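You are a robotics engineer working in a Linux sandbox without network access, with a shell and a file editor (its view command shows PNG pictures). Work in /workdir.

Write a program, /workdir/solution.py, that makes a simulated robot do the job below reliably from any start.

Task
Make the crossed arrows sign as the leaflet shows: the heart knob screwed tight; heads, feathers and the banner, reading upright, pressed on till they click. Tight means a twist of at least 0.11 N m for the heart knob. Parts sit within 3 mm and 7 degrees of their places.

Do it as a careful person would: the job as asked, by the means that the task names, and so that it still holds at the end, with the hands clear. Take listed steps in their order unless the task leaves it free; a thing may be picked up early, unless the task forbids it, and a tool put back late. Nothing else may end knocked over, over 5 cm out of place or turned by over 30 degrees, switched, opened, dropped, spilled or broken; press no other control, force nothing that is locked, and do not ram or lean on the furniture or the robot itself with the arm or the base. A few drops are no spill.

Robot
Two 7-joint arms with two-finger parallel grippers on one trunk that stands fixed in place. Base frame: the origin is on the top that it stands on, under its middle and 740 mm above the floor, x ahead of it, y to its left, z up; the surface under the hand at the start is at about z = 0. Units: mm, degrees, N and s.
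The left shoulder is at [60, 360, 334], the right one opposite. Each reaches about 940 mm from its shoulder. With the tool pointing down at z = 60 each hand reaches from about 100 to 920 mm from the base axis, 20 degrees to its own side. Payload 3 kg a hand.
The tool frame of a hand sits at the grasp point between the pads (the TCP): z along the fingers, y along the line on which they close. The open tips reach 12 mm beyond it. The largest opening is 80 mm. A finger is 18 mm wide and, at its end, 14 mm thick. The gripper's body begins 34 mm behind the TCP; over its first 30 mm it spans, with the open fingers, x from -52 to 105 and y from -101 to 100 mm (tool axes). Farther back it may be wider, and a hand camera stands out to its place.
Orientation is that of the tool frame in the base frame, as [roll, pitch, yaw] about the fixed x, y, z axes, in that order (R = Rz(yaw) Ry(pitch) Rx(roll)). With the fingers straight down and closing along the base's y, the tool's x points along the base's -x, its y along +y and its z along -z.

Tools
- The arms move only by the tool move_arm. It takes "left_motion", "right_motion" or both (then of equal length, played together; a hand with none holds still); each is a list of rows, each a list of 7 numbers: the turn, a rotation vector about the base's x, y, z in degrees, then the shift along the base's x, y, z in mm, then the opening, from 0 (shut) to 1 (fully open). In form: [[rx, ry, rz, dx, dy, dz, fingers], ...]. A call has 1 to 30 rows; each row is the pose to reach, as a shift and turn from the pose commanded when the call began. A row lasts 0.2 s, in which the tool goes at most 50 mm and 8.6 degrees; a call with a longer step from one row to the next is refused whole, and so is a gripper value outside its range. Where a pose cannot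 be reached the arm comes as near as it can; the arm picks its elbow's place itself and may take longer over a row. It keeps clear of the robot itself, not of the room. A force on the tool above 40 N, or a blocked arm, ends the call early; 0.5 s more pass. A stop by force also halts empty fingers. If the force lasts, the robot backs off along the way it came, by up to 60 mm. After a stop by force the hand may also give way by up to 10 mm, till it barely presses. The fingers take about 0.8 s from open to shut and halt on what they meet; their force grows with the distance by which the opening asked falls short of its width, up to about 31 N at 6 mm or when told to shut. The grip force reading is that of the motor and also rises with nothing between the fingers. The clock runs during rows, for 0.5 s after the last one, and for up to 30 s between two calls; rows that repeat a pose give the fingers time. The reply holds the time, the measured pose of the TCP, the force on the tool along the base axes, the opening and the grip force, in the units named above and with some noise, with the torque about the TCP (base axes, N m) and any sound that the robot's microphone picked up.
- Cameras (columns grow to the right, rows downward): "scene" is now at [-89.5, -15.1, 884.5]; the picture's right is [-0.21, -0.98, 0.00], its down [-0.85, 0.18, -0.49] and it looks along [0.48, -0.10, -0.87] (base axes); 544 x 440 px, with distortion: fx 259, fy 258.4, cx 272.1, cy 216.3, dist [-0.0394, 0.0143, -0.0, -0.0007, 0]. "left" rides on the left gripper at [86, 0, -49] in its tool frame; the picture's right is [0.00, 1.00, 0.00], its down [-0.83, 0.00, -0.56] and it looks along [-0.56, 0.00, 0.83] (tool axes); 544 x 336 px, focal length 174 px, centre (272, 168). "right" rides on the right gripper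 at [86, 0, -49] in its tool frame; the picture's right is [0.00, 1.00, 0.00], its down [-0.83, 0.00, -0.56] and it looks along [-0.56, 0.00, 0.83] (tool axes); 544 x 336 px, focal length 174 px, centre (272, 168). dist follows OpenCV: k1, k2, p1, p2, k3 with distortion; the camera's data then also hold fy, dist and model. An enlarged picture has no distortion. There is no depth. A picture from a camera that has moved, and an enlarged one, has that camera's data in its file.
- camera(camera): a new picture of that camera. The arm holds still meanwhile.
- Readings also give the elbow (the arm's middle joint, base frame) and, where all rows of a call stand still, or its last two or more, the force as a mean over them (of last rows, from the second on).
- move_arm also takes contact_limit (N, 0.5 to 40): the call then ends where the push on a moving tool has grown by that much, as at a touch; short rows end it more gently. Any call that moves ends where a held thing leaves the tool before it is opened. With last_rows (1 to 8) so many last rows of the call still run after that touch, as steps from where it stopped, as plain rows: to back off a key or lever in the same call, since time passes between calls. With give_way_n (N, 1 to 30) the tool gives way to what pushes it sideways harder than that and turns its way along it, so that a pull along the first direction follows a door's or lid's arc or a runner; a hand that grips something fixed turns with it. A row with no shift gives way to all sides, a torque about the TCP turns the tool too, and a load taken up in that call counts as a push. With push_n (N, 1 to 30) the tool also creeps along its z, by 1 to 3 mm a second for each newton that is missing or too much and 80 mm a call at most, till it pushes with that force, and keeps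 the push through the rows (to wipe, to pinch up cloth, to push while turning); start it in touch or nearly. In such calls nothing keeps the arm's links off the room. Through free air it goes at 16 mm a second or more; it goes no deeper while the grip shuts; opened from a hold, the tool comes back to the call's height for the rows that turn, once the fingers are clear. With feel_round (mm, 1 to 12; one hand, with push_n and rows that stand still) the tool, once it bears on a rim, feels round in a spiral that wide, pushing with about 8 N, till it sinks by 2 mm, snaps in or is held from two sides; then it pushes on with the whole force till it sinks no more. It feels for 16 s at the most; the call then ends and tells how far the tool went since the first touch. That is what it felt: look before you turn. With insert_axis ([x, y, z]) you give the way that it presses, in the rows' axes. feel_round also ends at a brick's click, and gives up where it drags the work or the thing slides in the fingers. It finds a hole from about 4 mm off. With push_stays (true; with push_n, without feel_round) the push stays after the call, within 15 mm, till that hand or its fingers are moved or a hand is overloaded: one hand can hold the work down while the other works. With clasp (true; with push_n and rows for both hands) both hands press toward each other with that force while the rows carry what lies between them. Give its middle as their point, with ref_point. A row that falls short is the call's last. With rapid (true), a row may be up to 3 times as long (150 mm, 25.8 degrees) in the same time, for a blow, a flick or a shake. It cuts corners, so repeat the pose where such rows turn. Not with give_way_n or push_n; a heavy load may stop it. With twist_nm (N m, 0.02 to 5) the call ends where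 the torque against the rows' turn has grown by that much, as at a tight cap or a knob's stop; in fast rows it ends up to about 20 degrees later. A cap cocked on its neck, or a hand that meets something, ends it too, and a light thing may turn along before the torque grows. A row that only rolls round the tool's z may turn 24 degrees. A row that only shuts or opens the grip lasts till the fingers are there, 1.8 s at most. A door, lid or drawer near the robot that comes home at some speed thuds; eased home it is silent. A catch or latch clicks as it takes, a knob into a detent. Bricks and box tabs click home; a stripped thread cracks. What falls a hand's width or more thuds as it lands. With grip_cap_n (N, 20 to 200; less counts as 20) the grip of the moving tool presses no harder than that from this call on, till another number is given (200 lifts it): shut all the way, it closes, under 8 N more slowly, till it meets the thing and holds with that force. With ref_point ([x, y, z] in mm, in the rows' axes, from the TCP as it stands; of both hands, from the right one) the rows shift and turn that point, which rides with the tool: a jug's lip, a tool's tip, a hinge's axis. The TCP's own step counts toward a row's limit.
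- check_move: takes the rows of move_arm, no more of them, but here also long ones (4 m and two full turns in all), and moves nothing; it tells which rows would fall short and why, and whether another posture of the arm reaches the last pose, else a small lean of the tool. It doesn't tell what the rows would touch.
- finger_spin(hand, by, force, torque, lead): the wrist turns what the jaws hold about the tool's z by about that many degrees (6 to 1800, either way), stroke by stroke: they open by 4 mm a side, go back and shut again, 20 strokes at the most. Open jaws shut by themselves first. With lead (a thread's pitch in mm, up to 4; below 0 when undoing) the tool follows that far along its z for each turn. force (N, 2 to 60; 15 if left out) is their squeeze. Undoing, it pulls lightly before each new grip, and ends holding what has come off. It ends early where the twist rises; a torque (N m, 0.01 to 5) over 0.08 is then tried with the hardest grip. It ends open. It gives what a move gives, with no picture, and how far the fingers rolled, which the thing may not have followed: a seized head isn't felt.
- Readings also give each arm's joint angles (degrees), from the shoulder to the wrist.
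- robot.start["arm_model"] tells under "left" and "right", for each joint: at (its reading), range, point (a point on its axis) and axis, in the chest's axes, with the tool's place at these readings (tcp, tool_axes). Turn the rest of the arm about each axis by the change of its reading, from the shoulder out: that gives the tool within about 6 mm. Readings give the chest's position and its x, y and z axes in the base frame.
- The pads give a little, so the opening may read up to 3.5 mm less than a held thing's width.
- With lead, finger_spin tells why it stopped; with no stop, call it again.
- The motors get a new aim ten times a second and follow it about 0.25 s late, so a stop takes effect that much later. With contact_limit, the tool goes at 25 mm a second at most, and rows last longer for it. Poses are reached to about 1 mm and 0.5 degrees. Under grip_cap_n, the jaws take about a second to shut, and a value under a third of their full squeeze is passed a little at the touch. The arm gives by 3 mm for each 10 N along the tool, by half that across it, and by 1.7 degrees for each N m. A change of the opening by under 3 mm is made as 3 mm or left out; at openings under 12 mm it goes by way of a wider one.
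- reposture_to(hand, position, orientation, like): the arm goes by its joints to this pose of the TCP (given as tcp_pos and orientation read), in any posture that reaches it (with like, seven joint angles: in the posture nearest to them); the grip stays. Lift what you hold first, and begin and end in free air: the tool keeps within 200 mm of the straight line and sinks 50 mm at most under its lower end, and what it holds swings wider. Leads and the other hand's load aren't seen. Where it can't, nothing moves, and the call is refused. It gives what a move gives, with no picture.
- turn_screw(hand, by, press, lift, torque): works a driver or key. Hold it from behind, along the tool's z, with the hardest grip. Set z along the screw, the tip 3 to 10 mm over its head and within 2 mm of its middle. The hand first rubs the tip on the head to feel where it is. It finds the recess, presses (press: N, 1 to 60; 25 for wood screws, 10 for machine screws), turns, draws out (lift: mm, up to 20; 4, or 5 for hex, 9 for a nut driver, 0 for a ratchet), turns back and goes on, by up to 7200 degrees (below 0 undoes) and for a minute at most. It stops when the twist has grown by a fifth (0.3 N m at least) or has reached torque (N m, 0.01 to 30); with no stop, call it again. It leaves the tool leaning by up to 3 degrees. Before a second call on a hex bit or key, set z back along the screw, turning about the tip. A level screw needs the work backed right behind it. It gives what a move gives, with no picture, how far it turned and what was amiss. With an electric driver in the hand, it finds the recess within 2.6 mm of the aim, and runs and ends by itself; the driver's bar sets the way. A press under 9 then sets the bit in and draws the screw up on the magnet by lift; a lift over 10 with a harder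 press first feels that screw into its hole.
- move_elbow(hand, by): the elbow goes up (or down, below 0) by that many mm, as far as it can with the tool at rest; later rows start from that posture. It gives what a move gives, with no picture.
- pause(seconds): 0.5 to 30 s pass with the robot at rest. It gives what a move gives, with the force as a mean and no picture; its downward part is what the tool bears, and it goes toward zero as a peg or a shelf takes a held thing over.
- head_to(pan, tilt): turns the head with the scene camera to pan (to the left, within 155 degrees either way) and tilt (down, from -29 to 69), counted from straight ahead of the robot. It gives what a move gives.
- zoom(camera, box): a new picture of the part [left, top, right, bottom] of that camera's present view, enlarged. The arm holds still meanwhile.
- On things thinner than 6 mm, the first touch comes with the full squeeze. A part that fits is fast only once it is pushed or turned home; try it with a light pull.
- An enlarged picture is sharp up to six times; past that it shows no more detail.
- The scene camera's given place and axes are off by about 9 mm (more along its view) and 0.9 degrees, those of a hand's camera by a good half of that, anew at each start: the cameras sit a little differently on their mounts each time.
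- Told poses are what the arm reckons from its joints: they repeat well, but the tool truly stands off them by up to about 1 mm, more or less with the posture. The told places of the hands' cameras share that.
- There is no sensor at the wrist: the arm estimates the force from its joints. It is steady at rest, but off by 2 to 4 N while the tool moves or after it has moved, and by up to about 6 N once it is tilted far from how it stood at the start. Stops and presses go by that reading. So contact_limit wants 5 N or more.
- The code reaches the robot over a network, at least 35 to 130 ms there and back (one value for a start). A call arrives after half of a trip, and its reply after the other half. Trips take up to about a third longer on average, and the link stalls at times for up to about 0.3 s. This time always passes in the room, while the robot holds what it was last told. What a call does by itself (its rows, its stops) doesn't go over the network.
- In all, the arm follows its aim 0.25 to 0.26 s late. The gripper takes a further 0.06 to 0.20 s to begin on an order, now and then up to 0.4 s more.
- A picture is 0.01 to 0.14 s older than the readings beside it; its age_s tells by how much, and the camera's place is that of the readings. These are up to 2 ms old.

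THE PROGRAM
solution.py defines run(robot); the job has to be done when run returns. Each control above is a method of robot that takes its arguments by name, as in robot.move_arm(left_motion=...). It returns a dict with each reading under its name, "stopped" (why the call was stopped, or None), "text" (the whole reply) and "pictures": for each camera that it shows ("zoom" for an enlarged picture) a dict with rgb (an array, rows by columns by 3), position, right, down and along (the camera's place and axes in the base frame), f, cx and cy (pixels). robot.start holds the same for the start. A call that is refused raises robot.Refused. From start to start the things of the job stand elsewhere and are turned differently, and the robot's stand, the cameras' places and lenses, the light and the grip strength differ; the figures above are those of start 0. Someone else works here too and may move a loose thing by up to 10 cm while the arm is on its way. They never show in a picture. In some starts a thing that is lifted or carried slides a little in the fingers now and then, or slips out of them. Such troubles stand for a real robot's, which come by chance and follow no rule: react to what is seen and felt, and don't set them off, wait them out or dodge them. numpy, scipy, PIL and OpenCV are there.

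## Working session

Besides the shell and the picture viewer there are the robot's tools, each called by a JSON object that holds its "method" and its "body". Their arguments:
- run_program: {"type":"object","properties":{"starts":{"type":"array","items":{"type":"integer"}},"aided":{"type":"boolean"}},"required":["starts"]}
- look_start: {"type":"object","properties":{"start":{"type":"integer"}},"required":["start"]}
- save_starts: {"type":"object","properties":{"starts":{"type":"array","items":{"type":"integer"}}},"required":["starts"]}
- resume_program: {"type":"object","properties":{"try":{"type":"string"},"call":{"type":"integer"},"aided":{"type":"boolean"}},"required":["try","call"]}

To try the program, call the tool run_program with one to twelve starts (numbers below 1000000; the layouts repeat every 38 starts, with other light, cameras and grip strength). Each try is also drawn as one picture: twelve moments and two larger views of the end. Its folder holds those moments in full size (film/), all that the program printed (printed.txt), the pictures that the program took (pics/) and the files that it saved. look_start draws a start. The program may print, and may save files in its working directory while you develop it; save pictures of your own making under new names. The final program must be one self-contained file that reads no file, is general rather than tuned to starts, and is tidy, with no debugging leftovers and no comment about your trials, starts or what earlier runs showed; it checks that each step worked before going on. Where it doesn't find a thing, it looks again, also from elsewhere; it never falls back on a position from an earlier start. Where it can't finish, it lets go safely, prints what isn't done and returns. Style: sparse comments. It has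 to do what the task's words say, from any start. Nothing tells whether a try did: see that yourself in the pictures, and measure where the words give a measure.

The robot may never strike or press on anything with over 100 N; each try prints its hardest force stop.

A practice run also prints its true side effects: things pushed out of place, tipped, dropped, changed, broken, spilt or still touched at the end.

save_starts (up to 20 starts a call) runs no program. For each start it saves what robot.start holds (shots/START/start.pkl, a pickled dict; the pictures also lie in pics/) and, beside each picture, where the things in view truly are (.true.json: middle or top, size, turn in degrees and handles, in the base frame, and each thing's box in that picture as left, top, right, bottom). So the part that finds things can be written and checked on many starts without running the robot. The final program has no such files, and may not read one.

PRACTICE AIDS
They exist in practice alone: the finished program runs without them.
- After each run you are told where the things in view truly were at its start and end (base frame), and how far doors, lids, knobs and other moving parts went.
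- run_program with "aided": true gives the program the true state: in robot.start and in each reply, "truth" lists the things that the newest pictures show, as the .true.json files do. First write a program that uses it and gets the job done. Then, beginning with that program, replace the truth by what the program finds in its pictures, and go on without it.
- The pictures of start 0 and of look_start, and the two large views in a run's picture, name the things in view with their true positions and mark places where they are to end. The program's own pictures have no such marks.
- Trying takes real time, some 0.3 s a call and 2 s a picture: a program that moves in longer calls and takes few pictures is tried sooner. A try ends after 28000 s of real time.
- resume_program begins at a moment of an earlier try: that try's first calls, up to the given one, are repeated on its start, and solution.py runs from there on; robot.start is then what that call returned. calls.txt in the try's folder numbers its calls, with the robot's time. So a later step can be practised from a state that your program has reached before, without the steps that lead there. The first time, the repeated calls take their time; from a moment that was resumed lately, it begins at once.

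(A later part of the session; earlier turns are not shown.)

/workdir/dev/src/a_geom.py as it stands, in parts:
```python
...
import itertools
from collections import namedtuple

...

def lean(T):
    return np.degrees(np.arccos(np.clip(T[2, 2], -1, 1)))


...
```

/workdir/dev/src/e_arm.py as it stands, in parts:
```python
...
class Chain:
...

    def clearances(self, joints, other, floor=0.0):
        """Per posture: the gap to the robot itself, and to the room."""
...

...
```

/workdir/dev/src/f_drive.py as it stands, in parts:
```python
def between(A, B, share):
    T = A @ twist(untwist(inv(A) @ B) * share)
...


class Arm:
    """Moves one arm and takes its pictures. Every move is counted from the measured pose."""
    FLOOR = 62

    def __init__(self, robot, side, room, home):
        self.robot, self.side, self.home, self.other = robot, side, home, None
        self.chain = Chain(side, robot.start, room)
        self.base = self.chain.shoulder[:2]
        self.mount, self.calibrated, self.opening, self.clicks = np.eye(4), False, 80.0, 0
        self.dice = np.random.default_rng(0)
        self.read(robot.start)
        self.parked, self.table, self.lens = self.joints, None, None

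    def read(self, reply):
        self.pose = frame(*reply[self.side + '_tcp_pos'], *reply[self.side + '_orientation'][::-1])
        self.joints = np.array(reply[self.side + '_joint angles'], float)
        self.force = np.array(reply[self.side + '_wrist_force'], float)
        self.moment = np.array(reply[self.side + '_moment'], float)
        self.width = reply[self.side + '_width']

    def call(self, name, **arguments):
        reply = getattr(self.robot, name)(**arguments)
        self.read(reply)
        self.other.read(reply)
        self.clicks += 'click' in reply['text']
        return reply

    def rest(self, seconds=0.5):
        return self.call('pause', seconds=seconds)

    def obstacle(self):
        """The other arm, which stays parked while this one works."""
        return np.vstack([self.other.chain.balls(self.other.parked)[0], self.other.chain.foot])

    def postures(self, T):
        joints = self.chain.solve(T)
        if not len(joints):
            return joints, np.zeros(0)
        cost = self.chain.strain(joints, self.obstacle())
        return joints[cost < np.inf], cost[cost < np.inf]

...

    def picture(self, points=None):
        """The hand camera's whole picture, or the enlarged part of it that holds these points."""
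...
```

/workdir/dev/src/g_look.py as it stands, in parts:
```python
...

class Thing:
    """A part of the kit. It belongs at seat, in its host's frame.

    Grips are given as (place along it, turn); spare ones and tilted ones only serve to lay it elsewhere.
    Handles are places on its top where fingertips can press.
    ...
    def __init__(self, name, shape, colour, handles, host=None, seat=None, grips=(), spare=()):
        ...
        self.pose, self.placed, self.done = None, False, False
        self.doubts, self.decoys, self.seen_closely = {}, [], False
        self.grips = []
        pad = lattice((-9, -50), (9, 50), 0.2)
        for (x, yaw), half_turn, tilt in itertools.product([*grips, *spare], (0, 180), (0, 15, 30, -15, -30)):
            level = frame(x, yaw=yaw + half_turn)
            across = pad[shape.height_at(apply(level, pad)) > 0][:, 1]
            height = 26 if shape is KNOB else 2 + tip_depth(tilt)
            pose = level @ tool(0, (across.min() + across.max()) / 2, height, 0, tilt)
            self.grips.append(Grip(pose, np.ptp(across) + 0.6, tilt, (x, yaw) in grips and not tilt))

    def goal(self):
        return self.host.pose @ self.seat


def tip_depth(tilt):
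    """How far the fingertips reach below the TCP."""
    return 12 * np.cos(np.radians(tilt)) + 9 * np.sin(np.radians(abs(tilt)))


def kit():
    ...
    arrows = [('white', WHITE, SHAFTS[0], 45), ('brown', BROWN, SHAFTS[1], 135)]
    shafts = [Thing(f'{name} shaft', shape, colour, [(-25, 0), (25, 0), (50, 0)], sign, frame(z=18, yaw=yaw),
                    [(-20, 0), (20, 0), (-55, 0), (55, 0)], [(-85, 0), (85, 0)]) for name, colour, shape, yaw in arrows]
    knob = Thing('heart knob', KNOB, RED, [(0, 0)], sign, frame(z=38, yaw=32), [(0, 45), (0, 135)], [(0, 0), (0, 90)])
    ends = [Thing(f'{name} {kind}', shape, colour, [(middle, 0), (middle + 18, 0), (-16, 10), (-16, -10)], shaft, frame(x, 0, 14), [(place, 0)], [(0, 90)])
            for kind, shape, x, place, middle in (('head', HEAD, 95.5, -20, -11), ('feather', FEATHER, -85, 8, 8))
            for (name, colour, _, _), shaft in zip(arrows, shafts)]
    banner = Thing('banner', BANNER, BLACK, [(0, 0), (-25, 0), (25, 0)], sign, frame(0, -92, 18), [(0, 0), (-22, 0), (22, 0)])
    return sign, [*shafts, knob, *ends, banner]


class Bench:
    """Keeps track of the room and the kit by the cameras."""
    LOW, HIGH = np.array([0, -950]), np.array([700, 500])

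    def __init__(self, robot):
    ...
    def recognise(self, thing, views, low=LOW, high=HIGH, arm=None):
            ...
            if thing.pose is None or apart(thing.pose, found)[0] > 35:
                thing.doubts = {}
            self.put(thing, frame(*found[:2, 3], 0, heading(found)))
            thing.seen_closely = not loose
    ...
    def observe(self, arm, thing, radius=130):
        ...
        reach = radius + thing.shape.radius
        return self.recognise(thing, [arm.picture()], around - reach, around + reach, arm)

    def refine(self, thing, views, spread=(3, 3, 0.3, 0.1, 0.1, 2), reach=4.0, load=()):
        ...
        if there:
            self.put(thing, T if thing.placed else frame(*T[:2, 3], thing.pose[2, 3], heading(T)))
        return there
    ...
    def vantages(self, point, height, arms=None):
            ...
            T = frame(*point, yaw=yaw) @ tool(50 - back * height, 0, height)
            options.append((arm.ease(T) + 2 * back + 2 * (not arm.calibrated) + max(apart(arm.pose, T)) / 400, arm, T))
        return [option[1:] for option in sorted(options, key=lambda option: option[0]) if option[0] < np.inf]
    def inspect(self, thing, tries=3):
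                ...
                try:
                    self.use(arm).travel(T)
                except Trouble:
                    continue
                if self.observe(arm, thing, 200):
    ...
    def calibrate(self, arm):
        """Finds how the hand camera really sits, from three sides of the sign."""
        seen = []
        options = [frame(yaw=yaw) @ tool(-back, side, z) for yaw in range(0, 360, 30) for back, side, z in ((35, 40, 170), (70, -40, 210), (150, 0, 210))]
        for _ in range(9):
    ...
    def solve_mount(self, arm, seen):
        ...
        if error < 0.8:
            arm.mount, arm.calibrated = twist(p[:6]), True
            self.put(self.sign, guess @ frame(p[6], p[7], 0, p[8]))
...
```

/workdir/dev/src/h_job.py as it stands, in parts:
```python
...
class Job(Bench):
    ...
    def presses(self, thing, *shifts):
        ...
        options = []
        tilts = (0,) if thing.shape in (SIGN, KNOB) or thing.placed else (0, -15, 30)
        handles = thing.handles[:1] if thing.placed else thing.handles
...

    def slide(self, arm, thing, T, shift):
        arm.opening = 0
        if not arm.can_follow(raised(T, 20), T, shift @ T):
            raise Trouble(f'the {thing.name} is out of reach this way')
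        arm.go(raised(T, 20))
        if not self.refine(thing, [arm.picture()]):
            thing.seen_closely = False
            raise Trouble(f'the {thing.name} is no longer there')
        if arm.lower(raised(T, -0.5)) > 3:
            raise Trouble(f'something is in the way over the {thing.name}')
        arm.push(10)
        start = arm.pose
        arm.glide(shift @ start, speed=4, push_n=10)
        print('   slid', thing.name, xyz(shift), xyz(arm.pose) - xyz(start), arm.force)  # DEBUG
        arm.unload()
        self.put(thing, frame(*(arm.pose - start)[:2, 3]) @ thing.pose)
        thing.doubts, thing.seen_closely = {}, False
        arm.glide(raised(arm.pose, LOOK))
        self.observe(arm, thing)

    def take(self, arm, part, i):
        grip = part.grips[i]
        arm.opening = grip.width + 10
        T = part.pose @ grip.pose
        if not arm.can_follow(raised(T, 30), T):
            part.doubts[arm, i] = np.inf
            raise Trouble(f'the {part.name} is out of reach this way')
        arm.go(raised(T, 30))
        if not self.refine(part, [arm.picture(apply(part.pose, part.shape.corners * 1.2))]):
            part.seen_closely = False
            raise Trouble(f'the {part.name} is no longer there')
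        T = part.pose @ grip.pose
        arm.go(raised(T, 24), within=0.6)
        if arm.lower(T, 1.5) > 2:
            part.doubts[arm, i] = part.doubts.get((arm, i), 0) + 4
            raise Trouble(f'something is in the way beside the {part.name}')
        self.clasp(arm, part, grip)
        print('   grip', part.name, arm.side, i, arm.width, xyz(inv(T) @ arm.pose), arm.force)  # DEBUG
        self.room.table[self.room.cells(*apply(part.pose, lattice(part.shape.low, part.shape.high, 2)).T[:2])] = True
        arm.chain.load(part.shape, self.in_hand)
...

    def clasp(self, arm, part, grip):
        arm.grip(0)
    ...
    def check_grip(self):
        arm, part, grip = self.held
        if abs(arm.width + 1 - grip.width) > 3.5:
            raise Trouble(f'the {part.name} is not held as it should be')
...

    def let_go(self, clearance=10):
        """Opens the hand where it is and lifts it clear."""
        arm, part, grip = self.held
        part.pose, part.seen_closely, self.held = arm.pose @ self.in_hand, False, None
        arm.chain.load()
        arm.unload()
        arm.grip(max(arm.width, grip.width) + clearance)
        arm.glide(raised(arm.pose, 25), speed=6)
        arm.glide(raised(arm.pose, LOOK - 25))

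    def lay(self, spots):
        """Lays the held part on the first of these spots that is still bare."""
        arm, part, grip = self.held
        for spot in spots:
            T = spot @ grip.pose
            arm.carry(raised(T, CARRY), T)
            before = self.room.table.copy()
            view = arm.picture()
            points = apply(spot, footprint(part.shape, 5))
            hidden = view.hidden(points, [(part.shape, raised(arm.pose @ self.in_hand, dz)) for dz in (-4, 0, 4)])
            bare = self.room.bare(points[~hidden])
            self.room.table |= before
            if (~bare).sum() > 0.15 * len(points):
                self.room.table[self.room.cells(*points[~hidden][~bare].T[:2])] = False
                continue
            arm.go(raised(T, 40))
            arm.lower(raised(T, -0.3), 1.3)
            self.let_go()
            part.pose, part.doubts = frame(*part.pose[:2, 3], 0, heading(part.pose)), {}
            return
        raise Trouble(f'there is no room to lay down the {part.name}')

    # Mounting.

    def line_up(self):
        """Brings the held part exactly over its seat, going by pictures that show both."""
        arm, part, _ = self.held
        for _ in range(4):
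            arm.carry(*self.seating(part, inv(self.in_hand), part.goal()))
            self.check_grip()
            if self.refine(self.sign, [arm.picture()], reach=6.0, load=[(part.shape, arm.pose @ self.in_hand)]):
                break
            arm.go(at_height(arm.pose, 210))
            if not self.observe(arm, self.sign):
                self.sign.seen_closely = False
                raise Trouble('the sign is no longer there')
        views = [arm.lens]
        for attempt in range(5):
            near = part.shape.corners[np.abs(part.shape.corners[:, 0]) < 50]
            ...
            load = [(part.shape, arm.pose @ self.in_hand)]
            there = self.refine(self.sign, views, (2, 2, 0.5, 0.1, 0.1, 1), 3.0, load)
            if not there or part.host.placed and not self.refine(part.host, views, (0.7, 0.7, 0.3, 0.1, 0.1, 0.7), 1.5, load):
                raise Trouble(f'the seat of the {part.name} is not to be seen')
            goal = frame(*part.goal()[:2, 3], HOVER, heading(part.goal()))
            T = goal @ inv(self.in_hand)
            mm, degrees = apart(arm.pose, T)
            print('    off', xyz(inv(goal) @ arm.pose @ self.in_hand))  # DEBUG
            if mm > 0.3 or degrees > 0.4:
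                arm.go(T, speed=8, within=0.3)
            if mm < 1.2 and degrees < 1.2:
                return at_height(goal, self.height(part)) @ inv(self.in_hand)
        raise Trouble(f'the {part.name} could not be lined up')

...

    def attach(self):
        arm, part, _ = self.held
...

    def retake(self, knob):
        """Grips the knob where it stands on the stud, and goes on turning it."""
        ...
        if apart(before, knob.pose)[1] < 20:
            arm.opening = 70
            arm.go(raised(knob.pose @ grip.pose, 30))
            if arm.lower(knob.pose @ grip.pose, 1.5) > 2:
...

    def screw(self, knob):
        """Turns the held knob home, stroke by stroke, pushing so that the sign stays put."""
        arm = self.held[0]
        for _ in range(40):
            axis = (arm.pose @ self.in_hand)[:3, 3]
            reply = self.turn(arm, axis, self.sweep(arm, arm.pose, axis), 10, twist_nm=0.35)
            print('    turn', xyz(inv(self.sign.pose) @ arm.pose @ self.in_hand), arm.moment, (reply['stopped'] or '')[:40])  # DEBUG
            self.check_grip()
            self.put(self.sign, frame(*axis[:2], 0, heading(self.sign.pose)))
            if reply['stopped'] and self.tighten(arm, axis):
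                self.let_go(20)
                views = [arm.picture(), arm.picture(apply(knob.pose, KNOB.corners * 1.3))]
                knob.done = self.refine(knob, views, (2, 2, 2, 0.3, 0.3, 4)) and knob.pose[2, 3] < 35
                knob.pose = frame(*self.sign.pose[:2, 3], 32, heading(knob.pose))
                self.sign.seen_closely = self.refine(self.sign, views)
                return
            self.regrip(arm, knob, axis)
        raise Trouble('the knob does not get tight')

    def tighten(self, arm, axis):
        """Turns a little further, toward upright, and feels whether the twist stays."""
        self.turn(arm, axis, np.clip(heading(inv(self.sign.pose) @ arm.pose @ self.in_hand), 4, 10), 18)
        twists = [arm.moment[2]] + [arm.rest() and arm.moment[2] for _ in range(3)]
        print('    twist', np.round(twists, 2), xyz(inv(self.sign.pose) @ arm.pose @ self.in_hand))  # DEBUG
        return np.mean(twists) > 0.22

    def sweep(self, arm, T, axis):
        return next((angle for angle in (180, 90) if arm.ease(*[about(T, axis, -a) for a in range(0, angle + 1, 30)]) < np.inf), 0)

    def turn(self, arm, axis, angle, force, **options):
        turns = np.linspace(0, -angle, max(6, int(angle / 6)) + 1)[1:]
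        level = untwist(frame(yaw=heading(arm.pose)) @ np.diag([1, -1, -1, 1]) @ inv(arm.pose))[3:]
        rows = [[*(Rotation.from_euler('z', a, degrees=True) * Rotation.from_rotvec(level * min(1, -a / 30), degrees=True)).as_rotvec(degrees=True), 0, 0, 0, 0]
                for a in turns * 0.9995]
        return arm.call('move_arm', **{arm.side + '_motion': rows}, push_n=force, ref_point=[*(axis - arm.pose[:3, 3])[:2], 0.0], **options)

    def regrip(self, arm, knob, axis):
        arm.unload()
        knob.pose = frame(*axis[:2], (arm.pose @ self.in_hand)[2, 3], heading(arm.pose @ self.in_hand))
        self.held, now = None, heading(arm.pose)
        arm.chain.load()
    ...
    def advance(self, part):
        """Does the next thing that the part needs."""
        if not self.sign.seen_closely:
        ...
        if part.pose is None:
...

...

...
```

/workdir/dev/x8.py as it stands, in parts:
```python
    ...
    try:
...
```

```bash
cd /workdir; cp -r dev/src /tmp/src_ctx5; python3 - <<'E'
p='dev/src/e_arm.py'; s=open(p).read()
a=s.index("    def clearances(self, joints, other, floor=0.0):")
s=s[:a]+'''    def clearances(self, joints, other):
        """Per posture: the gaps to the robot itself and to the room, and the height of the arm above its fingers."""
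        balls = self.balls(joints)
        outer, body = balls[:, BALL_LINK >= 2], balls[:, (BALL_LINK >= 2) & (BALL_LINK < 9)]
        outer[:, -3:, 2] = outer[:, -3:, 2].clip(70)
        own = np.min([gaps(body, np.vstack([self.foot, other])) - 27, gaps(body, MAST) + 10,
                      gaps(balls[:, 17:-3], balls[:, :8]) - 27, gaps(balls[:, BALL_LINK >= 7], balls[:, 14:22]),
                      gaps(balls[:, -3:], np.vstack([self.foot, MAST])) - 10], 0)
        height = (balls[..., 2] - balls[..., 3])[:, (BALL_LINK >= 2) & (BALL_LINK < 8)].min(1)
        return own, self.room.clearance(outer), height

    def strain(self, joints, other):
        """How awkward each posture is; infinite where it collides."""
        own, room, height = self.clearances(joints, other)
        room = np.minimum(room, height + 4)
        slack = np.minimum(joints - self.low, self.high - joints)
        cost = (np.maximum(0, 1 - slack / 20) ** 2).sum(1) * 3 + ((joints[:, [2, 4]] / 90) ** 2).sum(1) * 0.5
        cost += np.maximum(0, 1 - own / 25) ** 2 * 4 + 0.8 * np.maximum(0, 6 - own) + np.maximum(0, 1 - room / 30) ** 2 * 4
        cost += np.maximum(0, 1 - joints[:, 3] / 50) ** 2 * 10
        cost += 3 * np.clip((160 - gaps(self.balls(joints)[:, 16:25], other)) / 40, 0, 1)
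        return np.where((own > -2) & (room > 8), cost, np.inf)


'''
open(p,'w').write(s)

p='dev/src/f_drive.py'; s=open(p).read()
a=s.index("class Arm:"); b=s.index("    def picture(self")
s=s[:a]+'''class Arm:
    """Moves one arm and takes its pictures. pose is where the hand is, aim where it was last told to be."""

    def __init__(self, robot, side, room, home):
        self.robot, self.side, self.home, self.other = robot, side, home, None
        self.chain = Chain(side, robot.start, room)
        self.base = self.chain.shoulder[:2]
        self.mount, self.calibrated, self.opening, self.clicks = np.eye(4), False, 80.0, 0
        self.dice, self.refused = np.random.default_rng(0), np.zeros((0, 7))
        self.read(robot.start)
        self.aim, self.parked, self.table, self.lens = self.pose, self.joints, None, None

    def read(self, reply):
        self.pose = frame(*reply[self.side + '_tcp_pos'], *reply[self.side + '_orientation'][::-1])
        self.joints = np.array(reply[self.side + '_joint angles'], float)
        self.force = np.array(reply[self.side + '_wrist_force'], float)
        self.moment = np.array(reply[self.side + '_moment'], float)
        self.width = reply[self.side + '_width']

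    def call(self, name, aim, **arguments):
        """Makes a call that is meant to end at aim; returns why it was stopped, if it was."""
        reply = getattr(self.robot, name)(**arguments)
        self.read(reply)
        self.other.read(reply)
        self.clicks += any(sound in str(reply.get('heard')) for sound in ('snap', 'click'))
        aim = at_height(aim, self.pose[2, 3])
        self.aim = raised(aim if max(apart(aim, self.pose)) < 1.3 else self.pose, -GIVE * self.force[2] * (self.force[2] > 6))
        return reply['stopped']

    def rest(self, seconds=0.5):
        self.call('pause', self.aim, seconds=seconds)

    # Postures.

    def obstacle(self):
        """The other arm, which stays parked while this one works."""
        return np.vstack([self.other.chain.balls(self.other.parked)[0], self.other.chain.foot])

    def postures(self, T, near=None, stride=None):
        joints = self.chain.solve(T, 6 if near is None else min(6, stride / 6))
        joints = joints[(strides(joints, self.refused) > 6).all(1)]
        if near is not None:
            joints = joints[(strides(joints, near) < stride).any(1)]
        cost = self.chain.strain(joints, self.obstacle()) if len(joints) else np.zeros(0)
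        return joints[cost < np.inf], cost[cost < np.inf]

    def thread(self, poses, start=None, stride=42):
        """The easiest run of postures through the poses, and its cost; infinite if there is none."""
        layers, before, total = [], start, np.zeros(1)
        for T in poses:
            joints, strain = self.postures(T, before, stride)
            if not len(joints):
                return np.inf, None
            step = np.zeros((len(joints), 1)) if before is None else strides(joints, before) / stride
            sums = np.where(step < 1, total + step ** 2, np.inf)
            layers.append((joints, sums.argmin(1)))
            before, total = joints, sums.min(1) + strain
        run, index = [], total.argmin()
        for joints, parents in layers[::-1]:
            run.insert(0, joints[index])
            index = parents[index]
        return total.min() / len(poses), run

    def ease(self, *poses):
        return self.thread(poses)[0]

    def course(self, first, last, start=None):
        """The easiest postures along the first poses, a level arc round the arm's base, and the last poses."""
        A, B = first[-1], last[0]
        ends = np.array([A[:2, 3], B[:2, 3]]) - self.base
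        radii, bearings = norm(ends, axis=1), np.degrees(np.arctan2(ends[:, 1], ends[:, 0]))
        turn, best = heading(B @ inv(A)), (np.inf, None)
        for middle, spin in itertools.product((radii.mean(), 320, 420), (turn, turn - np.copysign(360, turn))):
            length = np.abs(radii - middle).sum() + np.radians(np.ptp(bearings)) * middle
            shares = np.linspace(0, 1, int(max(length / 35, abs(spin) / 15)) + 2)[1:-1]
            way = [frame(yaw=spin * t) @ A for t in shares]
            for T, t in zip(way, shares):
                radius = np.interp(t, (0, 0.35, 0.65, 1), (radii[0], middle, middle, radii[1]))
                T[:3, 3] = apply(frame(*self.base, yaw=np.interp(t, (0, 1), bearings)), (radius, 0, max(A[2, 3], B[2, 3])))
            cost, run = self.thread([*first, *way, *last], start)
            best = min(best, (cost + len(way) / 25, run), key=lambda option: option[0])
            if best[0] < 2:
                break
        return best

    # Straight moves of the tool.

    def rows(self, poses):
        turns = Rotation.from_matrix([T[:3, :3] @ self.aim[:3, :3].T for T in poses]).as_rotvec(degrees=True)
        for before, turn in zip(turns, turns[1:]):
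            turn[:] = min(turn, turn - 360 * unit(turn), key=lambda option: norm(option - before))
        shifts = [T[:3, 3] - self.aim[:3, 3] for T in poses]
        return {self.side + '_motion': np.c_[turns, shifts, np.full(len(poses), self.opening / 80)].tolist()}

    def steps(self, way, speed, spin):
        """Cuts a way into calls, each a list of poses that starts and ends gently."""
        way = [self.aim, *way]
        marks = np.cumsum([0] + [max(mm / speed, degrees / spin, 1e-6) for mm, degrees in map(apart, way, way[1:])])
        cuts, calls = np.linspace(0, marks[-1], int(marks[-1] // 20) + 2), []
        for a, b in zip(cuts, cuts[1:]):
            pace = np.r_[0.5, np.ones(int(b - a)), 0.5] if b - a > 1 else np.ones(1)
            index = np.interp(a + (b - a) * np.cumsum(pace) / pace.sum(), marks, np.arange(len(way)))
            calls.append([between(way[int(i)], way[int(i) + 1], i % 1) for i in index.clip(0, len(way) - 1 - 1e-9)])
        return calls

    def can_follow(self, *way):
        try:
            return 'would fall short' not in self.robot.check_move(**self.rows(way))['text']
        except self.robot.Refused:
            return False

    def glide(self, *way, speed=30.0, **options):
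        """Follows straight lines through the poses, speed mm to a row; returns why it was stopped, if it was."""
        if self.can_follow(*way):
            for poses in self.steps(way, speed, 7):
                stopped = self.call('move_arm', poses[-1], **self.rows(poses), **options)
                if stopped:
                    return stopped
            if 'push_n' in options or max(apart(self.aim, way[-1])) < 3.5:
                return None
            way = way[-1:]
        return self.inch(way, min(3 * speed, 20), options.get('contact_limit', np.inf))

    def inch(self, way, size, contact_limit=np.inf):
        """Follows a way by short joint moves, in postures that the arm would not pick itself."""
        poses, force = sum(self.steps(way, size, size / 2), []), self.force[2]
        if abs(self.width - self.opening) > 4 and self.opening > 0:
            self.grip(self.opening)
        for _ in range(8):
            try:
                for like in self.thread(poses, self.joints, 6 + 0.7 * size)[1] or ():
                    stopped = self.reposture(poses[0], like)
                    if stopped or self.force[2] - force > contact_limit:
                        return stopped or 'touch'
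                    poses.pop(0)
            except self.robot.Refused:
                continue
            break
        if poses:
            raise Trouble(f'the {self.side} arm cannot move that way')

    def go(self, *way, speed=30.0):
        """A move through free air that has to arrive."""
        stopped = self.glide(*way, speed=speed)
        if not stopped and max(apart(self.pose, way[-1])) > 1.3:
            stopped = self.glide(way[-1], speed=speed)
        if stopped or max(apart(self.pose, way[-1])) > 2:
            raise Trouble(f'the {self.side} hand did not arrive ({stopped or "out of reach"})')

    def lower(self, goal, speed=1.0):
        """Creeps to the pose; returns how far above it the hand met something."""
        if self.glide(goal, speed=speed, contact_limit=8) and self.force[2] < 6:
            self.glide(goal, speed=speed, contact_limit=8)
        return self.pose[2, 3] - goal[2, 3]

    def push(self, force, seconds=2.0):
        if self.can_follow(raised(self.aim, -GIVE * force)):
            return self.call('move_arm', self.aim, **self.rows([self.aim] * int(5 * seconds)), push_n=force)
        for _ in range(4):
            if self.force[2] < force - 3:
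                self.inch([raised(self.aim, GIVE * (self.force[2] - force))], 4)

    def unload(self):
        """Eases off a push, so that the hand stays where it is when it lets go."""
        for _ in range(2):
            if self.force[2] > 6:
                self.glide(at_height(self.aim, self.pose[2, 3]), speed=2)

    def grip(self, opening):
        self.opening = float(np.clip(opening, 0, 80))
        self.call('move_arm', self.aim, **self.rows([self.aim] * 2))

    # Moves by the joints.

    def reposture(self, T, like):
        angles = Rotation.from_matrix(T[:3, :3]).as_euler('xyz', degrees=True)
        try:
            return self.call('reposture_to', T, hand=self.side, position=T[:3, 3].tolist(), orientation=angles.tolist(), like=like.tolist())
        except self.robot.Refused:
            self.refused = np.vstack([self.refused[-60:], like])
            raise

    def route(self, goal, margin):
        """Postures to pass through so that straight joint moves stay clear; None if none are found."""
        start, other = self.joints, self.obstacle()
        least = np.minimum((margin, 15, 115), np.min(self.chain.clearances(np.array([start, goal]), other), 1) - 2)

        def clear(a, b):
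            joints = np.linspace(a, b, int(np.abs(b - a).max() / 4) + 3)
            return (self.chain.frames(joints)[:, 7, 2, 3].min() > 88
                    and (np.min(self.chain.clearances(joints, other), 1) > least).all())

        if clear(start, goal):
            return [goal]
        for scatter, count in itertools.product((15, 30, 50), (1, 2)):
            middles = np.linspace(start, goal, count + 2)[1:-1]
            vias = (middles + self.dice.normal(0, scatter, (60, 1, 7))).clip(self.chain.low + 5, self.chain.high - 5)
            for via in sorted(vias, key=lambda via: norm(via - middles)):
                if all(map(clear, [start, *via], [*via, goal])):
                    return [*via, goal]
        return None

    def swing(self, goal):
        """A straight joint move, in pieces along which the tool strays little."""
        path = self.chain.frames(np.linspace(self.joints, goal, 11))[:, 7]
        ends = path[[0, -1], :3, 3]
        stray = norm(path[:, :3, 3] - np.linspace(*ends, 11), axis=1).max()
        if stray > 150 or path[:, 2, 3].min() < ends[:, 2].min() - 35:
            self.swing((self.joints + goal) / 2)
            return self.swing(goal)
        stopped = self.reposture(path[-1], goal)
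        if stopped:
            raise Trouble(f'the {self.side} arm was stopped ({stopped})')

    def travel(self, goal, like=None):
        """Takes the empty hand to a pose in free air by its joints, in an easy posture."""
        if self.pose[2, 3] < 95:
            self.go(at_height(self.pose, 100))
        joints, cost = self.postures(goal)
        cost = cost + norm(joints - self.joints, axis=1) / 200 if like is None else norm(joints - like, axis=1) / 20 + cost / 4
        for margin in (10, 20, 35, 10, 20):
            if not np.isfinite(cost).any():
                break
            choice = joints[cost.argmin()]
            cost[norm(joints - choice, axis=1) < 1.2 * margin] = np.inf
            try:
                for posture in self.route(choice, margin) or ():
                    self.swing(posture)
            except self.robot.Refused:
                continue
            if max(apart(self.pose, goal)) < 5:
                return
        raise Trouble(f'the {self.side} arm found no way')

    def carry(self, *last):
        """Takes the load, low and level, to the first of these poses, in a posture that suits the others."""
        mm, degrees = apart(self.pose, last[0])
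        if mm < 40 and degrees < 20 and self.can_follow(*last):
            return self.go(last[0])
        for _ in range(6):
            run = self.course([self.pose], last, self.joints)[1]
            if run is None:
                break
            run = run[1:len(run) - len(last) + 1]
            try:
                while run:
                    count = next((n for n in range(min(len(run), 8), 1, -1) if self.keeps_level(run[n - 1])), 1)
                    self.swing_level(run[count - 1])
                    run = run[count:]
                return
            except self.robot.Refused:
                continue
        raise Trouble(f'the {self.side} arm found no level way')

    def keeps_level(self, goal):
        joints = np.linspace(self.joints, goal, 15)
        path = self.chain.frames(joints)[:, 7]
        sag = path[:, 2, 3] - path[[0, -1], 2, 3].min()
        clear = np.min(self.chain.clearances(joints, self.obstacle())) > 8
        return clear and -3 < sag.min() and sag.max() < 20 and np.ptp(path[:, 2, 2]) < 0.002

    def swing_level(self, goal):
        if np.abs(goal - self.joints).max() > 13 and not self.keeps_level(goal):
            middle = (self.joints + goal) / 2
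            joints = self.chain.solve(between(self.pose, self.chain.frames(goal)[0, 7], 0.5), 1)
            joints = joints[strides(joints, middle)[:, 0] < 0.3 * np.abs(goal - self.joints).max()]
            if len(joints):
                self.swing_level(joints[norm(joints - middle, axis=1).argmin()])
                return self.swing_level(goal)
        self.swing(goal)

    def park(self):
        if max(apart(self.pose, self.home)) > 10:
            self.travel(self.home)
        self.parked = self.joints

'''+s[b:]
s=s.replace('''def between(A, B, share):''','''GIVE = 0.3  # mm for each newton along the tool


def strides(a, b):
    """The largest change of a joint between each posture of a and each of b."""
    return np.abs(a[:, None] - np.atleast_2d(b)).max(2)


def between(A, B, share):''')
open(p,'w').write(s)
E
sed -n '/^BALLS/,/^BALL_LINK/p' dev/src/e_arm.py | head -3; python3 - <<'E'
import sys; sys.path.insert(0,'/workdir/dev')
E
cat dev/t5.py | head -20
```

```text
BALLS = np.array([
    (0, -1, -30, 0, 56), (0, -2, -76, -14, 53), (0, -9, -9, -109, 54), (0, -1, -2, -171, 57),
    (1, -4, 0, 31, 58), (1, 2, -8, 80, 48), (1, 0, -110, 0, 56), (1, 0, -170, 0, 56),
from vis import *
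import time
names=['round sign','white arrow shaft','brown arrow shaft','heart knob','white arrow head','brown arrow head','white arrow feather','brown arrow feather','word banner']
def layout(s):
    T={}
    for c in ['scene','left','right']:
        for t in json.load(open(f'/workdir/shots/{s}/pics/000_{c}.true.json'))['things']: T[t['name']]=t
    return T
def trueroom(T):
    r=Room(); r.wall=740. if max(t['centre'][0] for t in T.values())>700 or 'light switch rocker' not in T else 690.; r.foot[:]=2000
    for n,t in T.items():
        if 'leaflet' in n and 'size' in t:
            m=np.abs(r.YS-t['centre'][1])<t['size'][0]/2+5; r.foot[m]=t['centre'][0]-t['size'][1]/2
    return r
if __name__=='__main__':
  for s in range(38):
    st=pickle.load(open(f'/workdir/shots/{s}/start.pkl','rb')); T=layout(s); room=trueroom(T)
    C={h:Chain(h,st,room) for h in('left','right')}; far=np.array([[0,0,5000,1.]])
    def best(h,P):
        q=C[h].solve(P)
```

```bash
cd /workdir; python3 - <<'E'
import re
def sub(s,a,b,n=1):
    assert s.count(a)>=1,a
    assert n==0 or s.count(a)==n,(a,s.count(a))
    return s.replace(a,b)
p='dev/src/f_drive.py'; s=open(p).read()
s=sub(s,'''        if abs(self.width - self.opening) > 4 and self.opening > 0:
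            self.grip(self.opening)
''','')
s=sub(s,'''        self.mount, self.calibrated, self.opening, self.clicks = np.eye(4), False, 80.0, 0
''','''        self.mount, self.calibrated, self.handicap = np.eye(4), False, 2.0
        self.opening, self.clicks = 80.0, 0
''')
open(p,'w').write(s)

p='dev/src/a_geom.py'; s=open(p).read()
s=sub(s,'from collections import namedtuple','from collections import Counter, namedtuple')
open(p,'w').write(s)

p='dev/src/g_look.py'; s=open(p).read()
s=sub(s,"self.doubts, self.decoys, self.seen_closely = {}, [], False","self.doubts, self.decoys, self.seen_closely = Counter(), [], False")
s=sub(s,"thing.doubts = {}","thing.doubts.clear()")
s=sub(s,"Grips are given as (place along it, turn)","Grips are given as (x, y, turn)")
s=sub(s,'''        for (x, yaw), half_turn, tilt in itertools.product([*grips, *spare], (0, 180), (0, 15, 30, -15, -30)):
            level = frame(x, yaw=yaw + half_turn)
''','''        for (x, y, yaw), half_turn, tilt in itertools.product([*grips, *spare], (0, 180), TILTS):
            level = frame(x, y, 0, yaw + half_turn)
''')
s=sub(s,"(x, yaw) in grips and not tilt","(x, y, yaw) in grips and not tilt")
s=sub(s,"class Thing:","TILTS = 0, 15, 30, -10, -20\n\n\nclass Thing:")
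a=s.index("    shafts = [Thing("); b=s.index("    return sign, [*shafts")
s=s[:a]+'''    shafts = [Thing(f'{name} shaft', shape, colour, [(-25, 0), (25, 0), (50, 0)], sign, frame(z=18, yaw=yaw),
                    [(x, 0, 0) for x in (-20, 20, -55, 55)], [(-77, 0, 0), (85, 0, 0)])
              for name, colour, shape, yaw in arrows]
    knob = Thing('heart knob', KNOB, RED, [(0, 0), (-12, 8), (12, 8), (0, -12)], sign, frame(z=38, yaw=32),
                 [(0, 0, 45), (0, 0, 135)], [(0, 0, 0), (0, 0, 90), (7, 7, 45), (-7, 7, 135)])
    heads = [Thing(f'{name} head', HEAD, colour, [(-11, 0), (12, 0), (-18, 13), (-18, -13)], shaft, frame(95.5, 0, 14),
                   [(-20, 0, 0)], [(0, 0, 90), (-19, 0, 27), (-19, 0, -27), (8, 0, 0)])
             for (name, colour, _, _), shaft in zip(arrows, shafts)]
    feathers = [Thing(f'{name} feather', FEATHER, colour, [(8, 0), (28, 0), (-20, 12), (-20, -12)], shaft, frame(-85, 0, 14),
                      [(8, 0, 0)], [(0, 0, 90), (-10, 0, 0), (-26, 0, 0), (22, 0, 0)])
                for (name, colour, _, _), shaft in zip(arrows, shafts)]
    banner = Thing('banner', BANNER, BLACK, [(0, 0), (-25, 0), (25, 0)], sign, frame(0, -92, 18),
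                   [(0, 0, 0)], [(-26, 0, 0), (26, 0, 0)])
'''+s[b:]
s=sub(s,"[*shafts, knob, *ends, banner]","[*shafts, knob, *heads, *feathers, banner]")
s=sub(s,"2 * (not arm.calibrated)","arm.handicap")
s=sub(s,'''                try:
                    self.use(arm).travel(T)
''','''                try:
                    if not arm.calibrated and thing is not self.sign:
                        self.calibrate(arm)
                    self.use(arm).travel(T)
''')
s=sub(s,'''        seen = []
        options = [frame(yaw=yaw)''','''        seen, arm.handicap = [], arm.handicap + 3
        options = [frame(yaw=yaw)''')
s=sub(s,"arm.mount, arm.calibrated = twist(p[:6]), True","arm.mount, arm.calibrated, arm.handicap = twist(p[:6]), True, 0.0")
s=sub(s,'''        return self.recognise(thing, [arm.picture()], around - reach, around + reach, arm)
''','''        view = arm.picture()
        return self.recognise(thing, [view], around - reach, around + reach, arm) or self.on_sign(arm, thing, view)

    def on_sign(self, arm, thing, view):
        """Looks for a part that lies on the sign, in its seat or aslant. True if it is found."""
        if thing is self.sign or not arm.calibrated or not self.refine(self.sign, [view]):
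            return False
        centre, guesses, best = self.sign.pose[:2, 3], [(thing.goal(), 1)], (None, 0.7)
        for z in (18, 30):
            guesses += sightings(thing.shape, thing.colour, [view], centre - 150, centre + 150, z, 2)
        for guess, _ in guesses:
            close = [arm.picture(apply(guess, thing.shape.corners * (1.3, 1.3, 1)))]
            for pitch, roll in ((0, 0), (14, 0), (-14, 0), (0, 14), (0, -14)):
                T, score = fit(thing.shape, guess @ frame(0, 0, 0, 0, pitch, roll), close, (8, 8, 6, 10, 10, 10), self.cover(thing), 7)
                print('   on sign', thing.name, xyz(inv(self.sign.pose) @ T), round(score, 2))  # DEBUG
                if score > best[1] and self.coloured(thing, T, close) > 0.6:
                    best = T, score
            if best[1] > 0.85:
                break
        if best[0] is not None:
            thing.pose, thing.seen_closely = best[0], True
            thing.placed = thing.in_place()
        return best[0] is not None

    def coloured(self, thing, T, views):
        """The share of a thing's top that shows its colour."""
        points = lattice(thing.shape.low, thing.shape.high, 3).reshape(-1, 3)
        points[:, 2] = thing.shape.height_at(points)
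        found, seen = sample(views, apply(T, points[points[:, 2] > 0]))
        return found[seen, thing.colour].sum() / max(1, seen.sum())
''')
s=sub(s,'''        return self.host.pose @ self.seat
''','''        return self.host.pose @ self.seat

    def in_place(self):
        """Whether it stands on its pegs or its stud, home or not."""
        off = inv(self.goal()) @ self.pose
        return norm(off[:2, 3]) < 2.8 and -8 < off[2, 3] < 6 and lean(off) < 6 and (abs(heading(off)) < 4 or self.shape is KNOB)
''')
s=sub(s,"self.put(thing, T if thing.placed else frame(*T[:2, 3], thing.pose[2, 3], heading(T)))","self.put(thing, T if thing.pose[2, 3] else flat(T))")
s=sub(s,"self.put(thing, frame(*found[:2, 3], 0, heading(found)))","self.put(thing, flat(found))")
open(p,'w').write(s)

p='dev/src/a_geom.py'; s=open(p).read()
s=sub(s,'''def lean(T):''','''def flat(T, z=0.0):
    return frame(*T[:2, 3], z, heading(T))


def lean(T):''')
open(p,'w').write(s)

p='dev/src/h_job.py'; s=open(p).read()
s=sub(s,"2 * (not arm.calibrated)","arm.handicap",2)
s=re.sub(r"\.doubts\[([^\]]*)\] = [\w.]*doubts\.get\(\(?[^()]*\)?, 0\) \+ ",r".doubts[\1] += ",s)
s=re.sub(r"doubts\.get\(\(([^()]*)\), 0\)",r"doubts[\1]",s)
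s=sub(s,"(0, -15, 30)","(0, -20, 30)")
a=s.index("    def slide("); b=s.index("    def clasp(")
s=s[:a]+'''    def slide(self, arm, thing, T, shift):
        arm.grip(0)
        arm.go(raised(T, 20))
        if not self.refine(thing, [arm.picture()]):
            thing.seen_closely = False
            raise Trouble(f'the {thing.name} is no longer there')
        if arm.lower(raised(T, -0.5)) > 3:
            raise Trouble(f'something is in the way over the {thing.name}')
        arm.push(10)
        start, thing.seen_closely = arm.pose, False
        arm.glide(shift @ arm.aim, speed=4, push_n=10)
        print('   slid', thing.name, xyz(shift), xyz(arm.pose) - xyz(start), arm.force)  # DEBUG
        arm.unload()
        self.put(thing, frame(*(arm.pose - start)[:2, 3]) @ thing.pose)
        arm.go(raised(arm.pose, LOOK))
        self.observe(arm, thing)

    def take(self, arm, part, i):
        grip = part.grips[i]
        part.doubts[arm, i] += 3
        arm.grip(grip.width + 10)
        arm.go(raised(part.pose @ grip.pose, 30))
        view = arm.picture(apply(part.pose, part.shape.corners * 1.2))
        if not self.refine(part, [view]) or part.shape is BANNER and lettering(part.pose, view) < 0:
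            part.seen_closely = False
            raise Trouble(f'the {part.name} no longer lies as it did')
        T = part.pose @ grip.pose
        arm.go(raised(T, 24))
        if arm.lower(T, 1.5) > 2:
            raise Trouble(f'something is in the way beside the {part.name}')
        self.clasp(arm, part, grip)
        print('   grip', part.name, arm.side, i, arm.width, xyz(inv(T) @ arm.pose), arm.force)  # DEBUG
        if not part.pose[2, 3]:
            self.room.table[self.room.cells(*apply(part.pose, lattice(part.shape.low, part.shape.high, 2)).T[:2])] = True
        arm.chain.load(part.shape, self.in_hand)
        arm.go(raised(T, 25), flat(part.pose, CARRY) @ grip.pose, speed=12)
        part.doubts.clear()

'''+s[b:]
s=sub(s,"if abs(arm.width + 1 - grip.width) > 3.5:","if abs(arm.width + 1 - grip.width) > (3.5 if grip.mounts else 8):")
a=s.index("    def let_go("); b=s.index("    # Mounting.")
s=s[:a]+'''    def let_go(self, clearance=10):
        """Opens the hand where it is and lifts it clear."""
        arm, part, grip = self.held
        part.pose, part.seen_closely, self.held = arm.pose @ self.in_hand, False, None
        if not part.placed:
            part.pose = flat(part.pose)
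        arm.chain.load()
        arm.unload()
        arm.grip(max(arm.width, grip.width) + clearance)
        arm.go(raised(arm.aim, 25), speed=6)
        arm.go(raised(arm.aim, LOOK - 25))

    def lay(self, spots):
        """Lays the held part on the first of these spots that it can get to and that is still bare."""
        arm, part, grip = self.held
        for spot in spots:
            T = spot @ inv(self.in_hand)
            if arm.course([arm.pose], [raised(T, CARRY), T], arm.joints)[1] is None:
                continue
            arm.carry(raised(T, CARRY), T)
            before = self.room.table.copy()
            view = arm.picture()
            points = apply(spot, footprint(part.shape, 5))
            hidden = view.hidden(points, [(part.shape, raised(arm.pose @ self.in_hand, dz)) for dz in (-4, 0, 4)])
            bare = self.room.bare(points[~hidden])
            self.room.table |= before
            if (~bare).sum() > 0.15 * len(points):
                self.room.table[self.room.cells(*points[~hidden][~bare].T[:2])] = False
                continue
            arm.go(raised(T, 30))
            arm.lower(raised(T, -0.3))
            return self.let_go()
        raise Trouble(f'there is no room to lay down the {part.name}')

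'''+s[b:]
s=sub(s,'''            there = self.refine(self.sign, views, (2, 2, 0.5, 0.1, 0.1, 1), 3.0, load)
            if not there or part.host.placed and not self.refine(part.host, views, (0.7, 0.7, 0.3, 0.1, 0.1, 0.7), 1.5, load):
                raise Trouble(f'the seat of the {part.name} is not to be seen')
            goal = frame(*part.goal()[:2, 3], HOVER, heading(part.goal()))
''','''            if not self.refine(self.sign, views, (2, 2, 0.5, 0.1, 0.1, 1), 3.0, load):
                raise Trouble(f'the seat of the {part.name} is not to be seen')
            if part.host.placed:
                self.refine(part.host, views, (0.7, 0.7, 0.3, 0.1, 0.1, 0.7), 1.5, load)
            goal = flat(part.goal(), HOVER)
''')
s=sub(s,'''            mm, degrees = apart(arm.pose, T)
            print('    off', xyz(inv(goal) @ arm.pose @ self.in_hand))  # DEBUG
            if mm > 0.3 or degrees > 0.4:
                arm.go(T, speed=8, within=0.3)
            if mm < 1.2 and degrees < 1.2:
                return at_height(goal, self.height(part)) @ inv(self.in_hand)
''','''            print('    off', xyz(inv(goal) @ arm.pose @ self.in_hand))  # DEBUG
            if max(apart(arm.pose, T)) < 1.8:
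                return at_height(goal, self.height(part)) @ inv(self.in_hand)
            arm.go(T, speed=8)
''')
a=s.index("    def attach("); b=s.index("    def retake(")
s=s[:a]+'''    def insert(self, arm, part, T):
        """Lowers the held part onto its pegs, and tries round about where it lands on their tips. True once it is on."""
        pressed = part.shape in (HEAD, FEATHER, BANNER)
        limit, above = 6 if pressed else 2.5, raised(T, HOVER - self.height(part))
        for x, y in [(0, 0), *arc(0, 0, 1.2, n=5 * (part.shape not in SHAFTS))]:
            arm.go(frame(x, y) @ above, speed=4)
            short = arm.lower(frame(x, y, -0.5) @ T)
            print('    short', round(short, 2), arm.force, xyz(inv(T) @ arm.pose))  # DEBUG
            if short > limit and pressed:
                arm.push(13)
                print('    nudge', arm.force, xyz(inv(T) @ arm.pose))  # DEBUG
            if arm.pose[2, 3] - T[2, 3] < limit:
                return True
            arm.unload()
            arm.go(at_height(arm.aim, above[2, 3]), speed=4)
        return False

    def attach(self):
        arm, part, _ = self.held
        clicks = arm.clicks
        for _ in range(3):
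            T = self.line_up()
            if self.insert(arm, part, T):
                break
            arm.go(raised(T, CARRY - self.height(part)), speed=8)
        else:
            raise Trouble(f'the {part.name} does not go on')
        part.pose, part.placed = arm.pose @ self.in_hand, True
        if part.shape is KNOB:
            return self.screw(part)
        arm.push(8 if part.shape in SHAFTS else 30)
        print('    push', arm.force, xyz(inv(T) @ arm.pose))  # DEBUG
        part.done = arm.clicks > clicks and part.shape not in SHAFTS
        self.let_go()
        part.pose = part.goal()
        self.confirm(arm, part)

    def confirm(self, arm, part):
        """Checks by eye that the part sits in its place. A shaft is done once it lies flat there."""
        views = [arm.picture(), arm.picture(apply(part.pose, part.shape.corners * 1.3))]
        self.sign.seen_closely = self.refine(self.sign, views)
        there = self.refine(part, views, (1.5, 1.5, 1, 0.5, 1, 2)) and part.in_place()
        if not there and not part.done:
            part.pose, part.placed, part.seen_closely = flat(part.pose), False, False
            raise Trouble(f'the {part.name} does not sit right')
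        if part.shape in SHAFTS:
            part.done = part.pose[2, 3] < self.height(part) + 2 and lean(part.pose) < 1.5
        if part.done:
            part.pose = flat(part.pose if there else part.goal(), self.height(part))

    def press(self, part):
        """Presses a part that stands in its place home with the shut fingertips."""
        for _, key, local in self.presses(part)[:1]:
            arm = key[0]
            if not arm.calibrated:
                return self.calibrate(arm)
            part.doubts[key] += 2
            self.approach(arm, part.pose @ local)
            if not self.refine(self.sign, [arm.picture()]):
                return self.search(self.sign)
            self.confirm(arm, part)
            T, clicks = flat(part.pose, self.height(part)) @ local, arm.clicks
            arm.grip(0)
            arm.go(raised(T, 18))
            arm.lower(raised(T, -0.5))
            arm.push(10 if part.shape in SHAFTS else 32, 3)
            proud = arm.pose[2, 3] - T[2, 3]
            print('    press', proud, arm.force)  # DEBUG
            part.done = part.shape not in SHAFTS and (arm.clicks > clicks or proud < 0.3)
            arm.unload()
            arm.go(raised(T, LOOK), speed=15)
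            self.confirm(arm, part)
        if not part.done:
            part.placed = sum(part.doubts.values()) < 3
            raise Trouble(f'the {part.name} is not pressed home')

'''+s[b:]
s=sub(s,"            arm.opening = 70\n","            arm.grip(70)\n")
a=s.index("    def screw("); b=s.index("    def regrip(")
s=s[:a]+'''    def screw(self, knob):
        """Turns the held knob home, stroke by stroke, pushing so that the sign stays put."""
        arm = self.held[0]
        for _ in range(40):
            axis = (arm.pose @ self.in_hand)[:3, 3]
            way = [about(arm.aim, axis, -angle) for angle in range(30, 181, 30)]
            count = next((n for n in (6, 4, 3) if arm.ease(*way[:n]) < np.inf and arm.can_follow(*way[:n])), 0)
            if not count:
                return self.let_go(20)
            stopped = self.turn(arm, axis, 30 * count, 10, twist_nm=0.35)
            print('    turn', xyz(inv(self.sign.pose) @ arm.pose @ self.in_hand), arm.moment, (stopped or '')[:40])  # DEBUG
            self.check_grip()
            self.put(self.sign, frame(*axis[:2], 0, heading(self.sign.pose)))
            if (stopped or arm.moment[2] > 0.3) and self.tighten(arm, axis):
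                self.let_go(20)
                views = [arm.picture(), arm.picture(apply(knob.pose, KNOB.corners * 1.3))]
                knob.done = self.refine(knob, views, (2, 2, 2, 0.3, 0.3, 4)) and knob.pose[2, 3] < 35
                knob.pose = frame(*self.sign.pose[:2, 3], 32, heading(knob.pose))
                self.sign.seen_closely = self.refine(self.sign, views)
                return
            self.regrip(arm, knob, axis)
        raise Trouble('the knob does not get tight')

    def tighten(self, arm, axis):
        """Turns a little further, toward upright, and feels whether the twist stays."""
        self.turn(arm, axis, np.clip(heading(inv(self.sign.pose) @ arm.pose @ self.in_hand), 4, 10), 18)
        twists = [arm.moment[2]]
        for _ in range(3):
            arm.rest()
            twists.append(arm.moment[2])
        print('    twist', np.round(twists, 2), xyz(inv(self.sign.pose) @ arm.pose @ self.in_hand))  # DEBUG
        return np.mean(twists) > 0.22

    def sweep(self, arm, T, axis):
        return next((angle for angle in (180, 90) if arm.ease(*[about(T, axis, -a) for a in range(0, angle + 1, 30)]) < np.inf), 0)

    def turn(self, arm, axis, angle, force, **options):
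        """Turns the hand clockwise round the axis, and sets it upright on the way."""
        level = untwist(frame(yaw=heading(arm.aim), roll=180) @ inv(arm.aim))[3:]
        turns = [frame(yaw=-a) @ twist(np.r_[0, 0, 0, level * min(1, a / 30)])
                 for a in np.linspace(0, angle * 0.9995, max(6, int(angle / 6)) + 1)[1:]]
        rows = {arm.side + '_motion': [[*untwist(T)[3:], 0, 0, 0, 0] for T in turns]}
        return arm.call('move_arm', arm.aim, **rows, push_n=force, ref_point=[*(axis - arm.pose[:3, 3])[:2], 0.0], **options)

'''+s[b:]
s=sub(s,'''        if not self.sign.seen_closely:
            return self.search(self.sign) if any(arm.calibrated for arm in self.arms) else self.calibrate(self.vantages(self.sign.pose[:2, 3], 190)[0][0])
        if part.pose is None:
            return self.search(part)
''','''        if not self.sign.seen_closely:
            vantages = [] if self.sign.pose is None else self.vantages(self.sign.pose[:2, 3], 190)
            if vantages and not vantages[0][0].calibrated:
                return self.calibrate(vantages[0][0])
            return self.search(self.sign)
        if part.pose is None:
            return self.search(part)
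''')
a=s.index("    def recover(")
s=s[:a]+'''    def recover(self):
        """Frees the hands after a step went wrong: what is held is laid down on bare table."""
        if self.held:
            arm, part, grip = self.held
            if arm.width > 5 and arm.pose[2, 3] > grip.pose[2, 3] + 5 and not part.placed:
                try:
                    arm.go(raised(arm.pose, CARRY - (arm.pose @ self.in_hand)[2, 3]), speed=8)
                    self.lay(itertools.islice(self.spots(part, arm, grip, arm.pose @ self.in_hand), 12))
                except (Trouble, self.robot.Refused):
                    if self.held and arm.width > 5:
                        arm.lower(at_height(arm.pose, grip.pose[2, 3]))
        if self.held:
            self.let_go()
        for arm in self.arms:
            if arm.pose[2, 3] < LOOK:
                arm.unload()
                arm.go(at_height(arm.aim, LOOK + 14), speed=10)

    def attempt(self, step, *arguments):
        """Runs a step. False if it went wrong."""
        try:
            step(*arguments)
        except (Trouble, self.robot.Refused) as trouble:
            print(f'Setback: {trouble}.')
            print('      at', self.robot.n, [f'{f.name}:{f.lineno}' for f in _tb.extract_tb(trouble.__traceback__)][1:])  # DEBUG
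            return False
        return True

    def complete(self, part):
        """Works on a part till it is on; gives up after several setbacks."""
        setbacks = 0
        for _ in range(60):
            if part.done or setbacks > 11:
                break
            if not self.attempt(self.advance, part):
                setbacks += 1
                self.attempt(self.recover)
        return part.done

    def work(self):
        self.attempt(self.survey, [self.sign, *self.parts])
        for part in self.parts:
            print('==', part.name, 'call', self.robot.n)  # DEBUG
            if not self.complete(part):
                break
        self.attempt(self.recover)
        for arm in sorted(self.arms, key=lambda arm: np.allclose(arm.joints, arm.parked, atol=1)):
            self.attempt(arm.park)
'''
open(p,'w').write(s)
open('dev/x8.py','w').write('''import sys as _sys, io as _io
def run(robot):
    robot=Spy(robot); b=Job(robot); out=_sys.stdout; buf=_io.StringIO(); _sys.stdout=buf; t0=_tm.process_time()
    try: b.work()
    except Exception: _tb.print_exc(limit=-4,file=buf)
    _sys.stdout=out; open('trace.txt','w').write(buf.getvalue()); print('left',[p.name for p in b.parts if not p.done],'setbacks',buf.getvalue().count('Setback'),'calls',robot.n,'cpu %.0f'%(_tm.process_time()-t0))
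    dump()
''')
E
grep -n "doubts" dev/src/*.py | cut -c1-190; cat dev/vis.py | head -12; dev/mk.sh dev/x8.py
```

```text
dev/src/g_look.py:19:        self.doubts, self.decoys, self.seen_closely = Counter(), [], False
dev/src/g_look.py:124:                thing.doubts.clear()
dev/src/h_job.py:43:        return {(arm, i): arm.ease(*self.seating(part, grip.pose, goal)) + self.sign.doubts[part, arm, i]
dev/src/h_job.py:59:                cost += part.doubts[arm, i] + 6 * (1 - self.room.bare(apply(pose, fingertips(grip))).mean())
dev/src/h_job.py:114:                options.append((cost + thing.doubts[arm, i, yaw, tilt] + norm(handle[:2]) / 30, (arm, i, yaw, tilt), local))
dev/src/h_job.py:145:                thing.doubts[key] += 3
dev/src/h_job.py:174:        part.doubts[arm, i] += 3
dev/src/h_job.py:191:        part.doubts.clear()
dev/src/h_job.py:343:            part.doubts[key] += 2
dev/src/h_job.py:360:            part.placed = sum(part.doubts.values()) < 3
dev/src/h_job.py:369:        self.sign.doubts[knob, arm, i] += 2.5
dev/src/h_job.py:487:            part.doubts[arm, i] += 4
dev/src/h_job.py:489:            part.doubts[arm, i] -= 4
dev/src/h_job.py:495:            self.sign.doubts[part, arm, i] += 2.5
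import sys,pickle,glob,json,os
os.chdir("/workdir")
sys.path.insert(0,'/workdir/dev')
exec(''.join(open(f).read() for f in sorted(glob.glob('/workdir/dev/src/[a-z]_*.py'))))
np.set_printoptions(precision=2,suppress=True,linewidth=170)
WHITE_SHAFT,BROWN_SHAFT=SHAFTS
SH={'round sign':SIGN,'white arrow shaft':WHITE_SHAFT,'brown arrow shaft':BROWN_SHAFT,'white arrow head':HEAD,'brown arrow head':HEAD,'white arrow feather':FEATHER,'brown arrow feather':FEATHER,'heart knob':KNOB,'word banner':BANNER}
def toolpose(r,h):
    o=r[h+'_orientation']; return frame(*r[h+'_tcp_pos'],o[2],o[1],o[0])
def draw(view,things,up=2,gamma=.7):
    im=cv2.resize((255*(view.rgb.clip(0,255)/255)**gamma).astype(np.uint8),None,fx=up,fy=up,interpolation=cv2.INTER_CUBIC)
    for sh,T in things:
```

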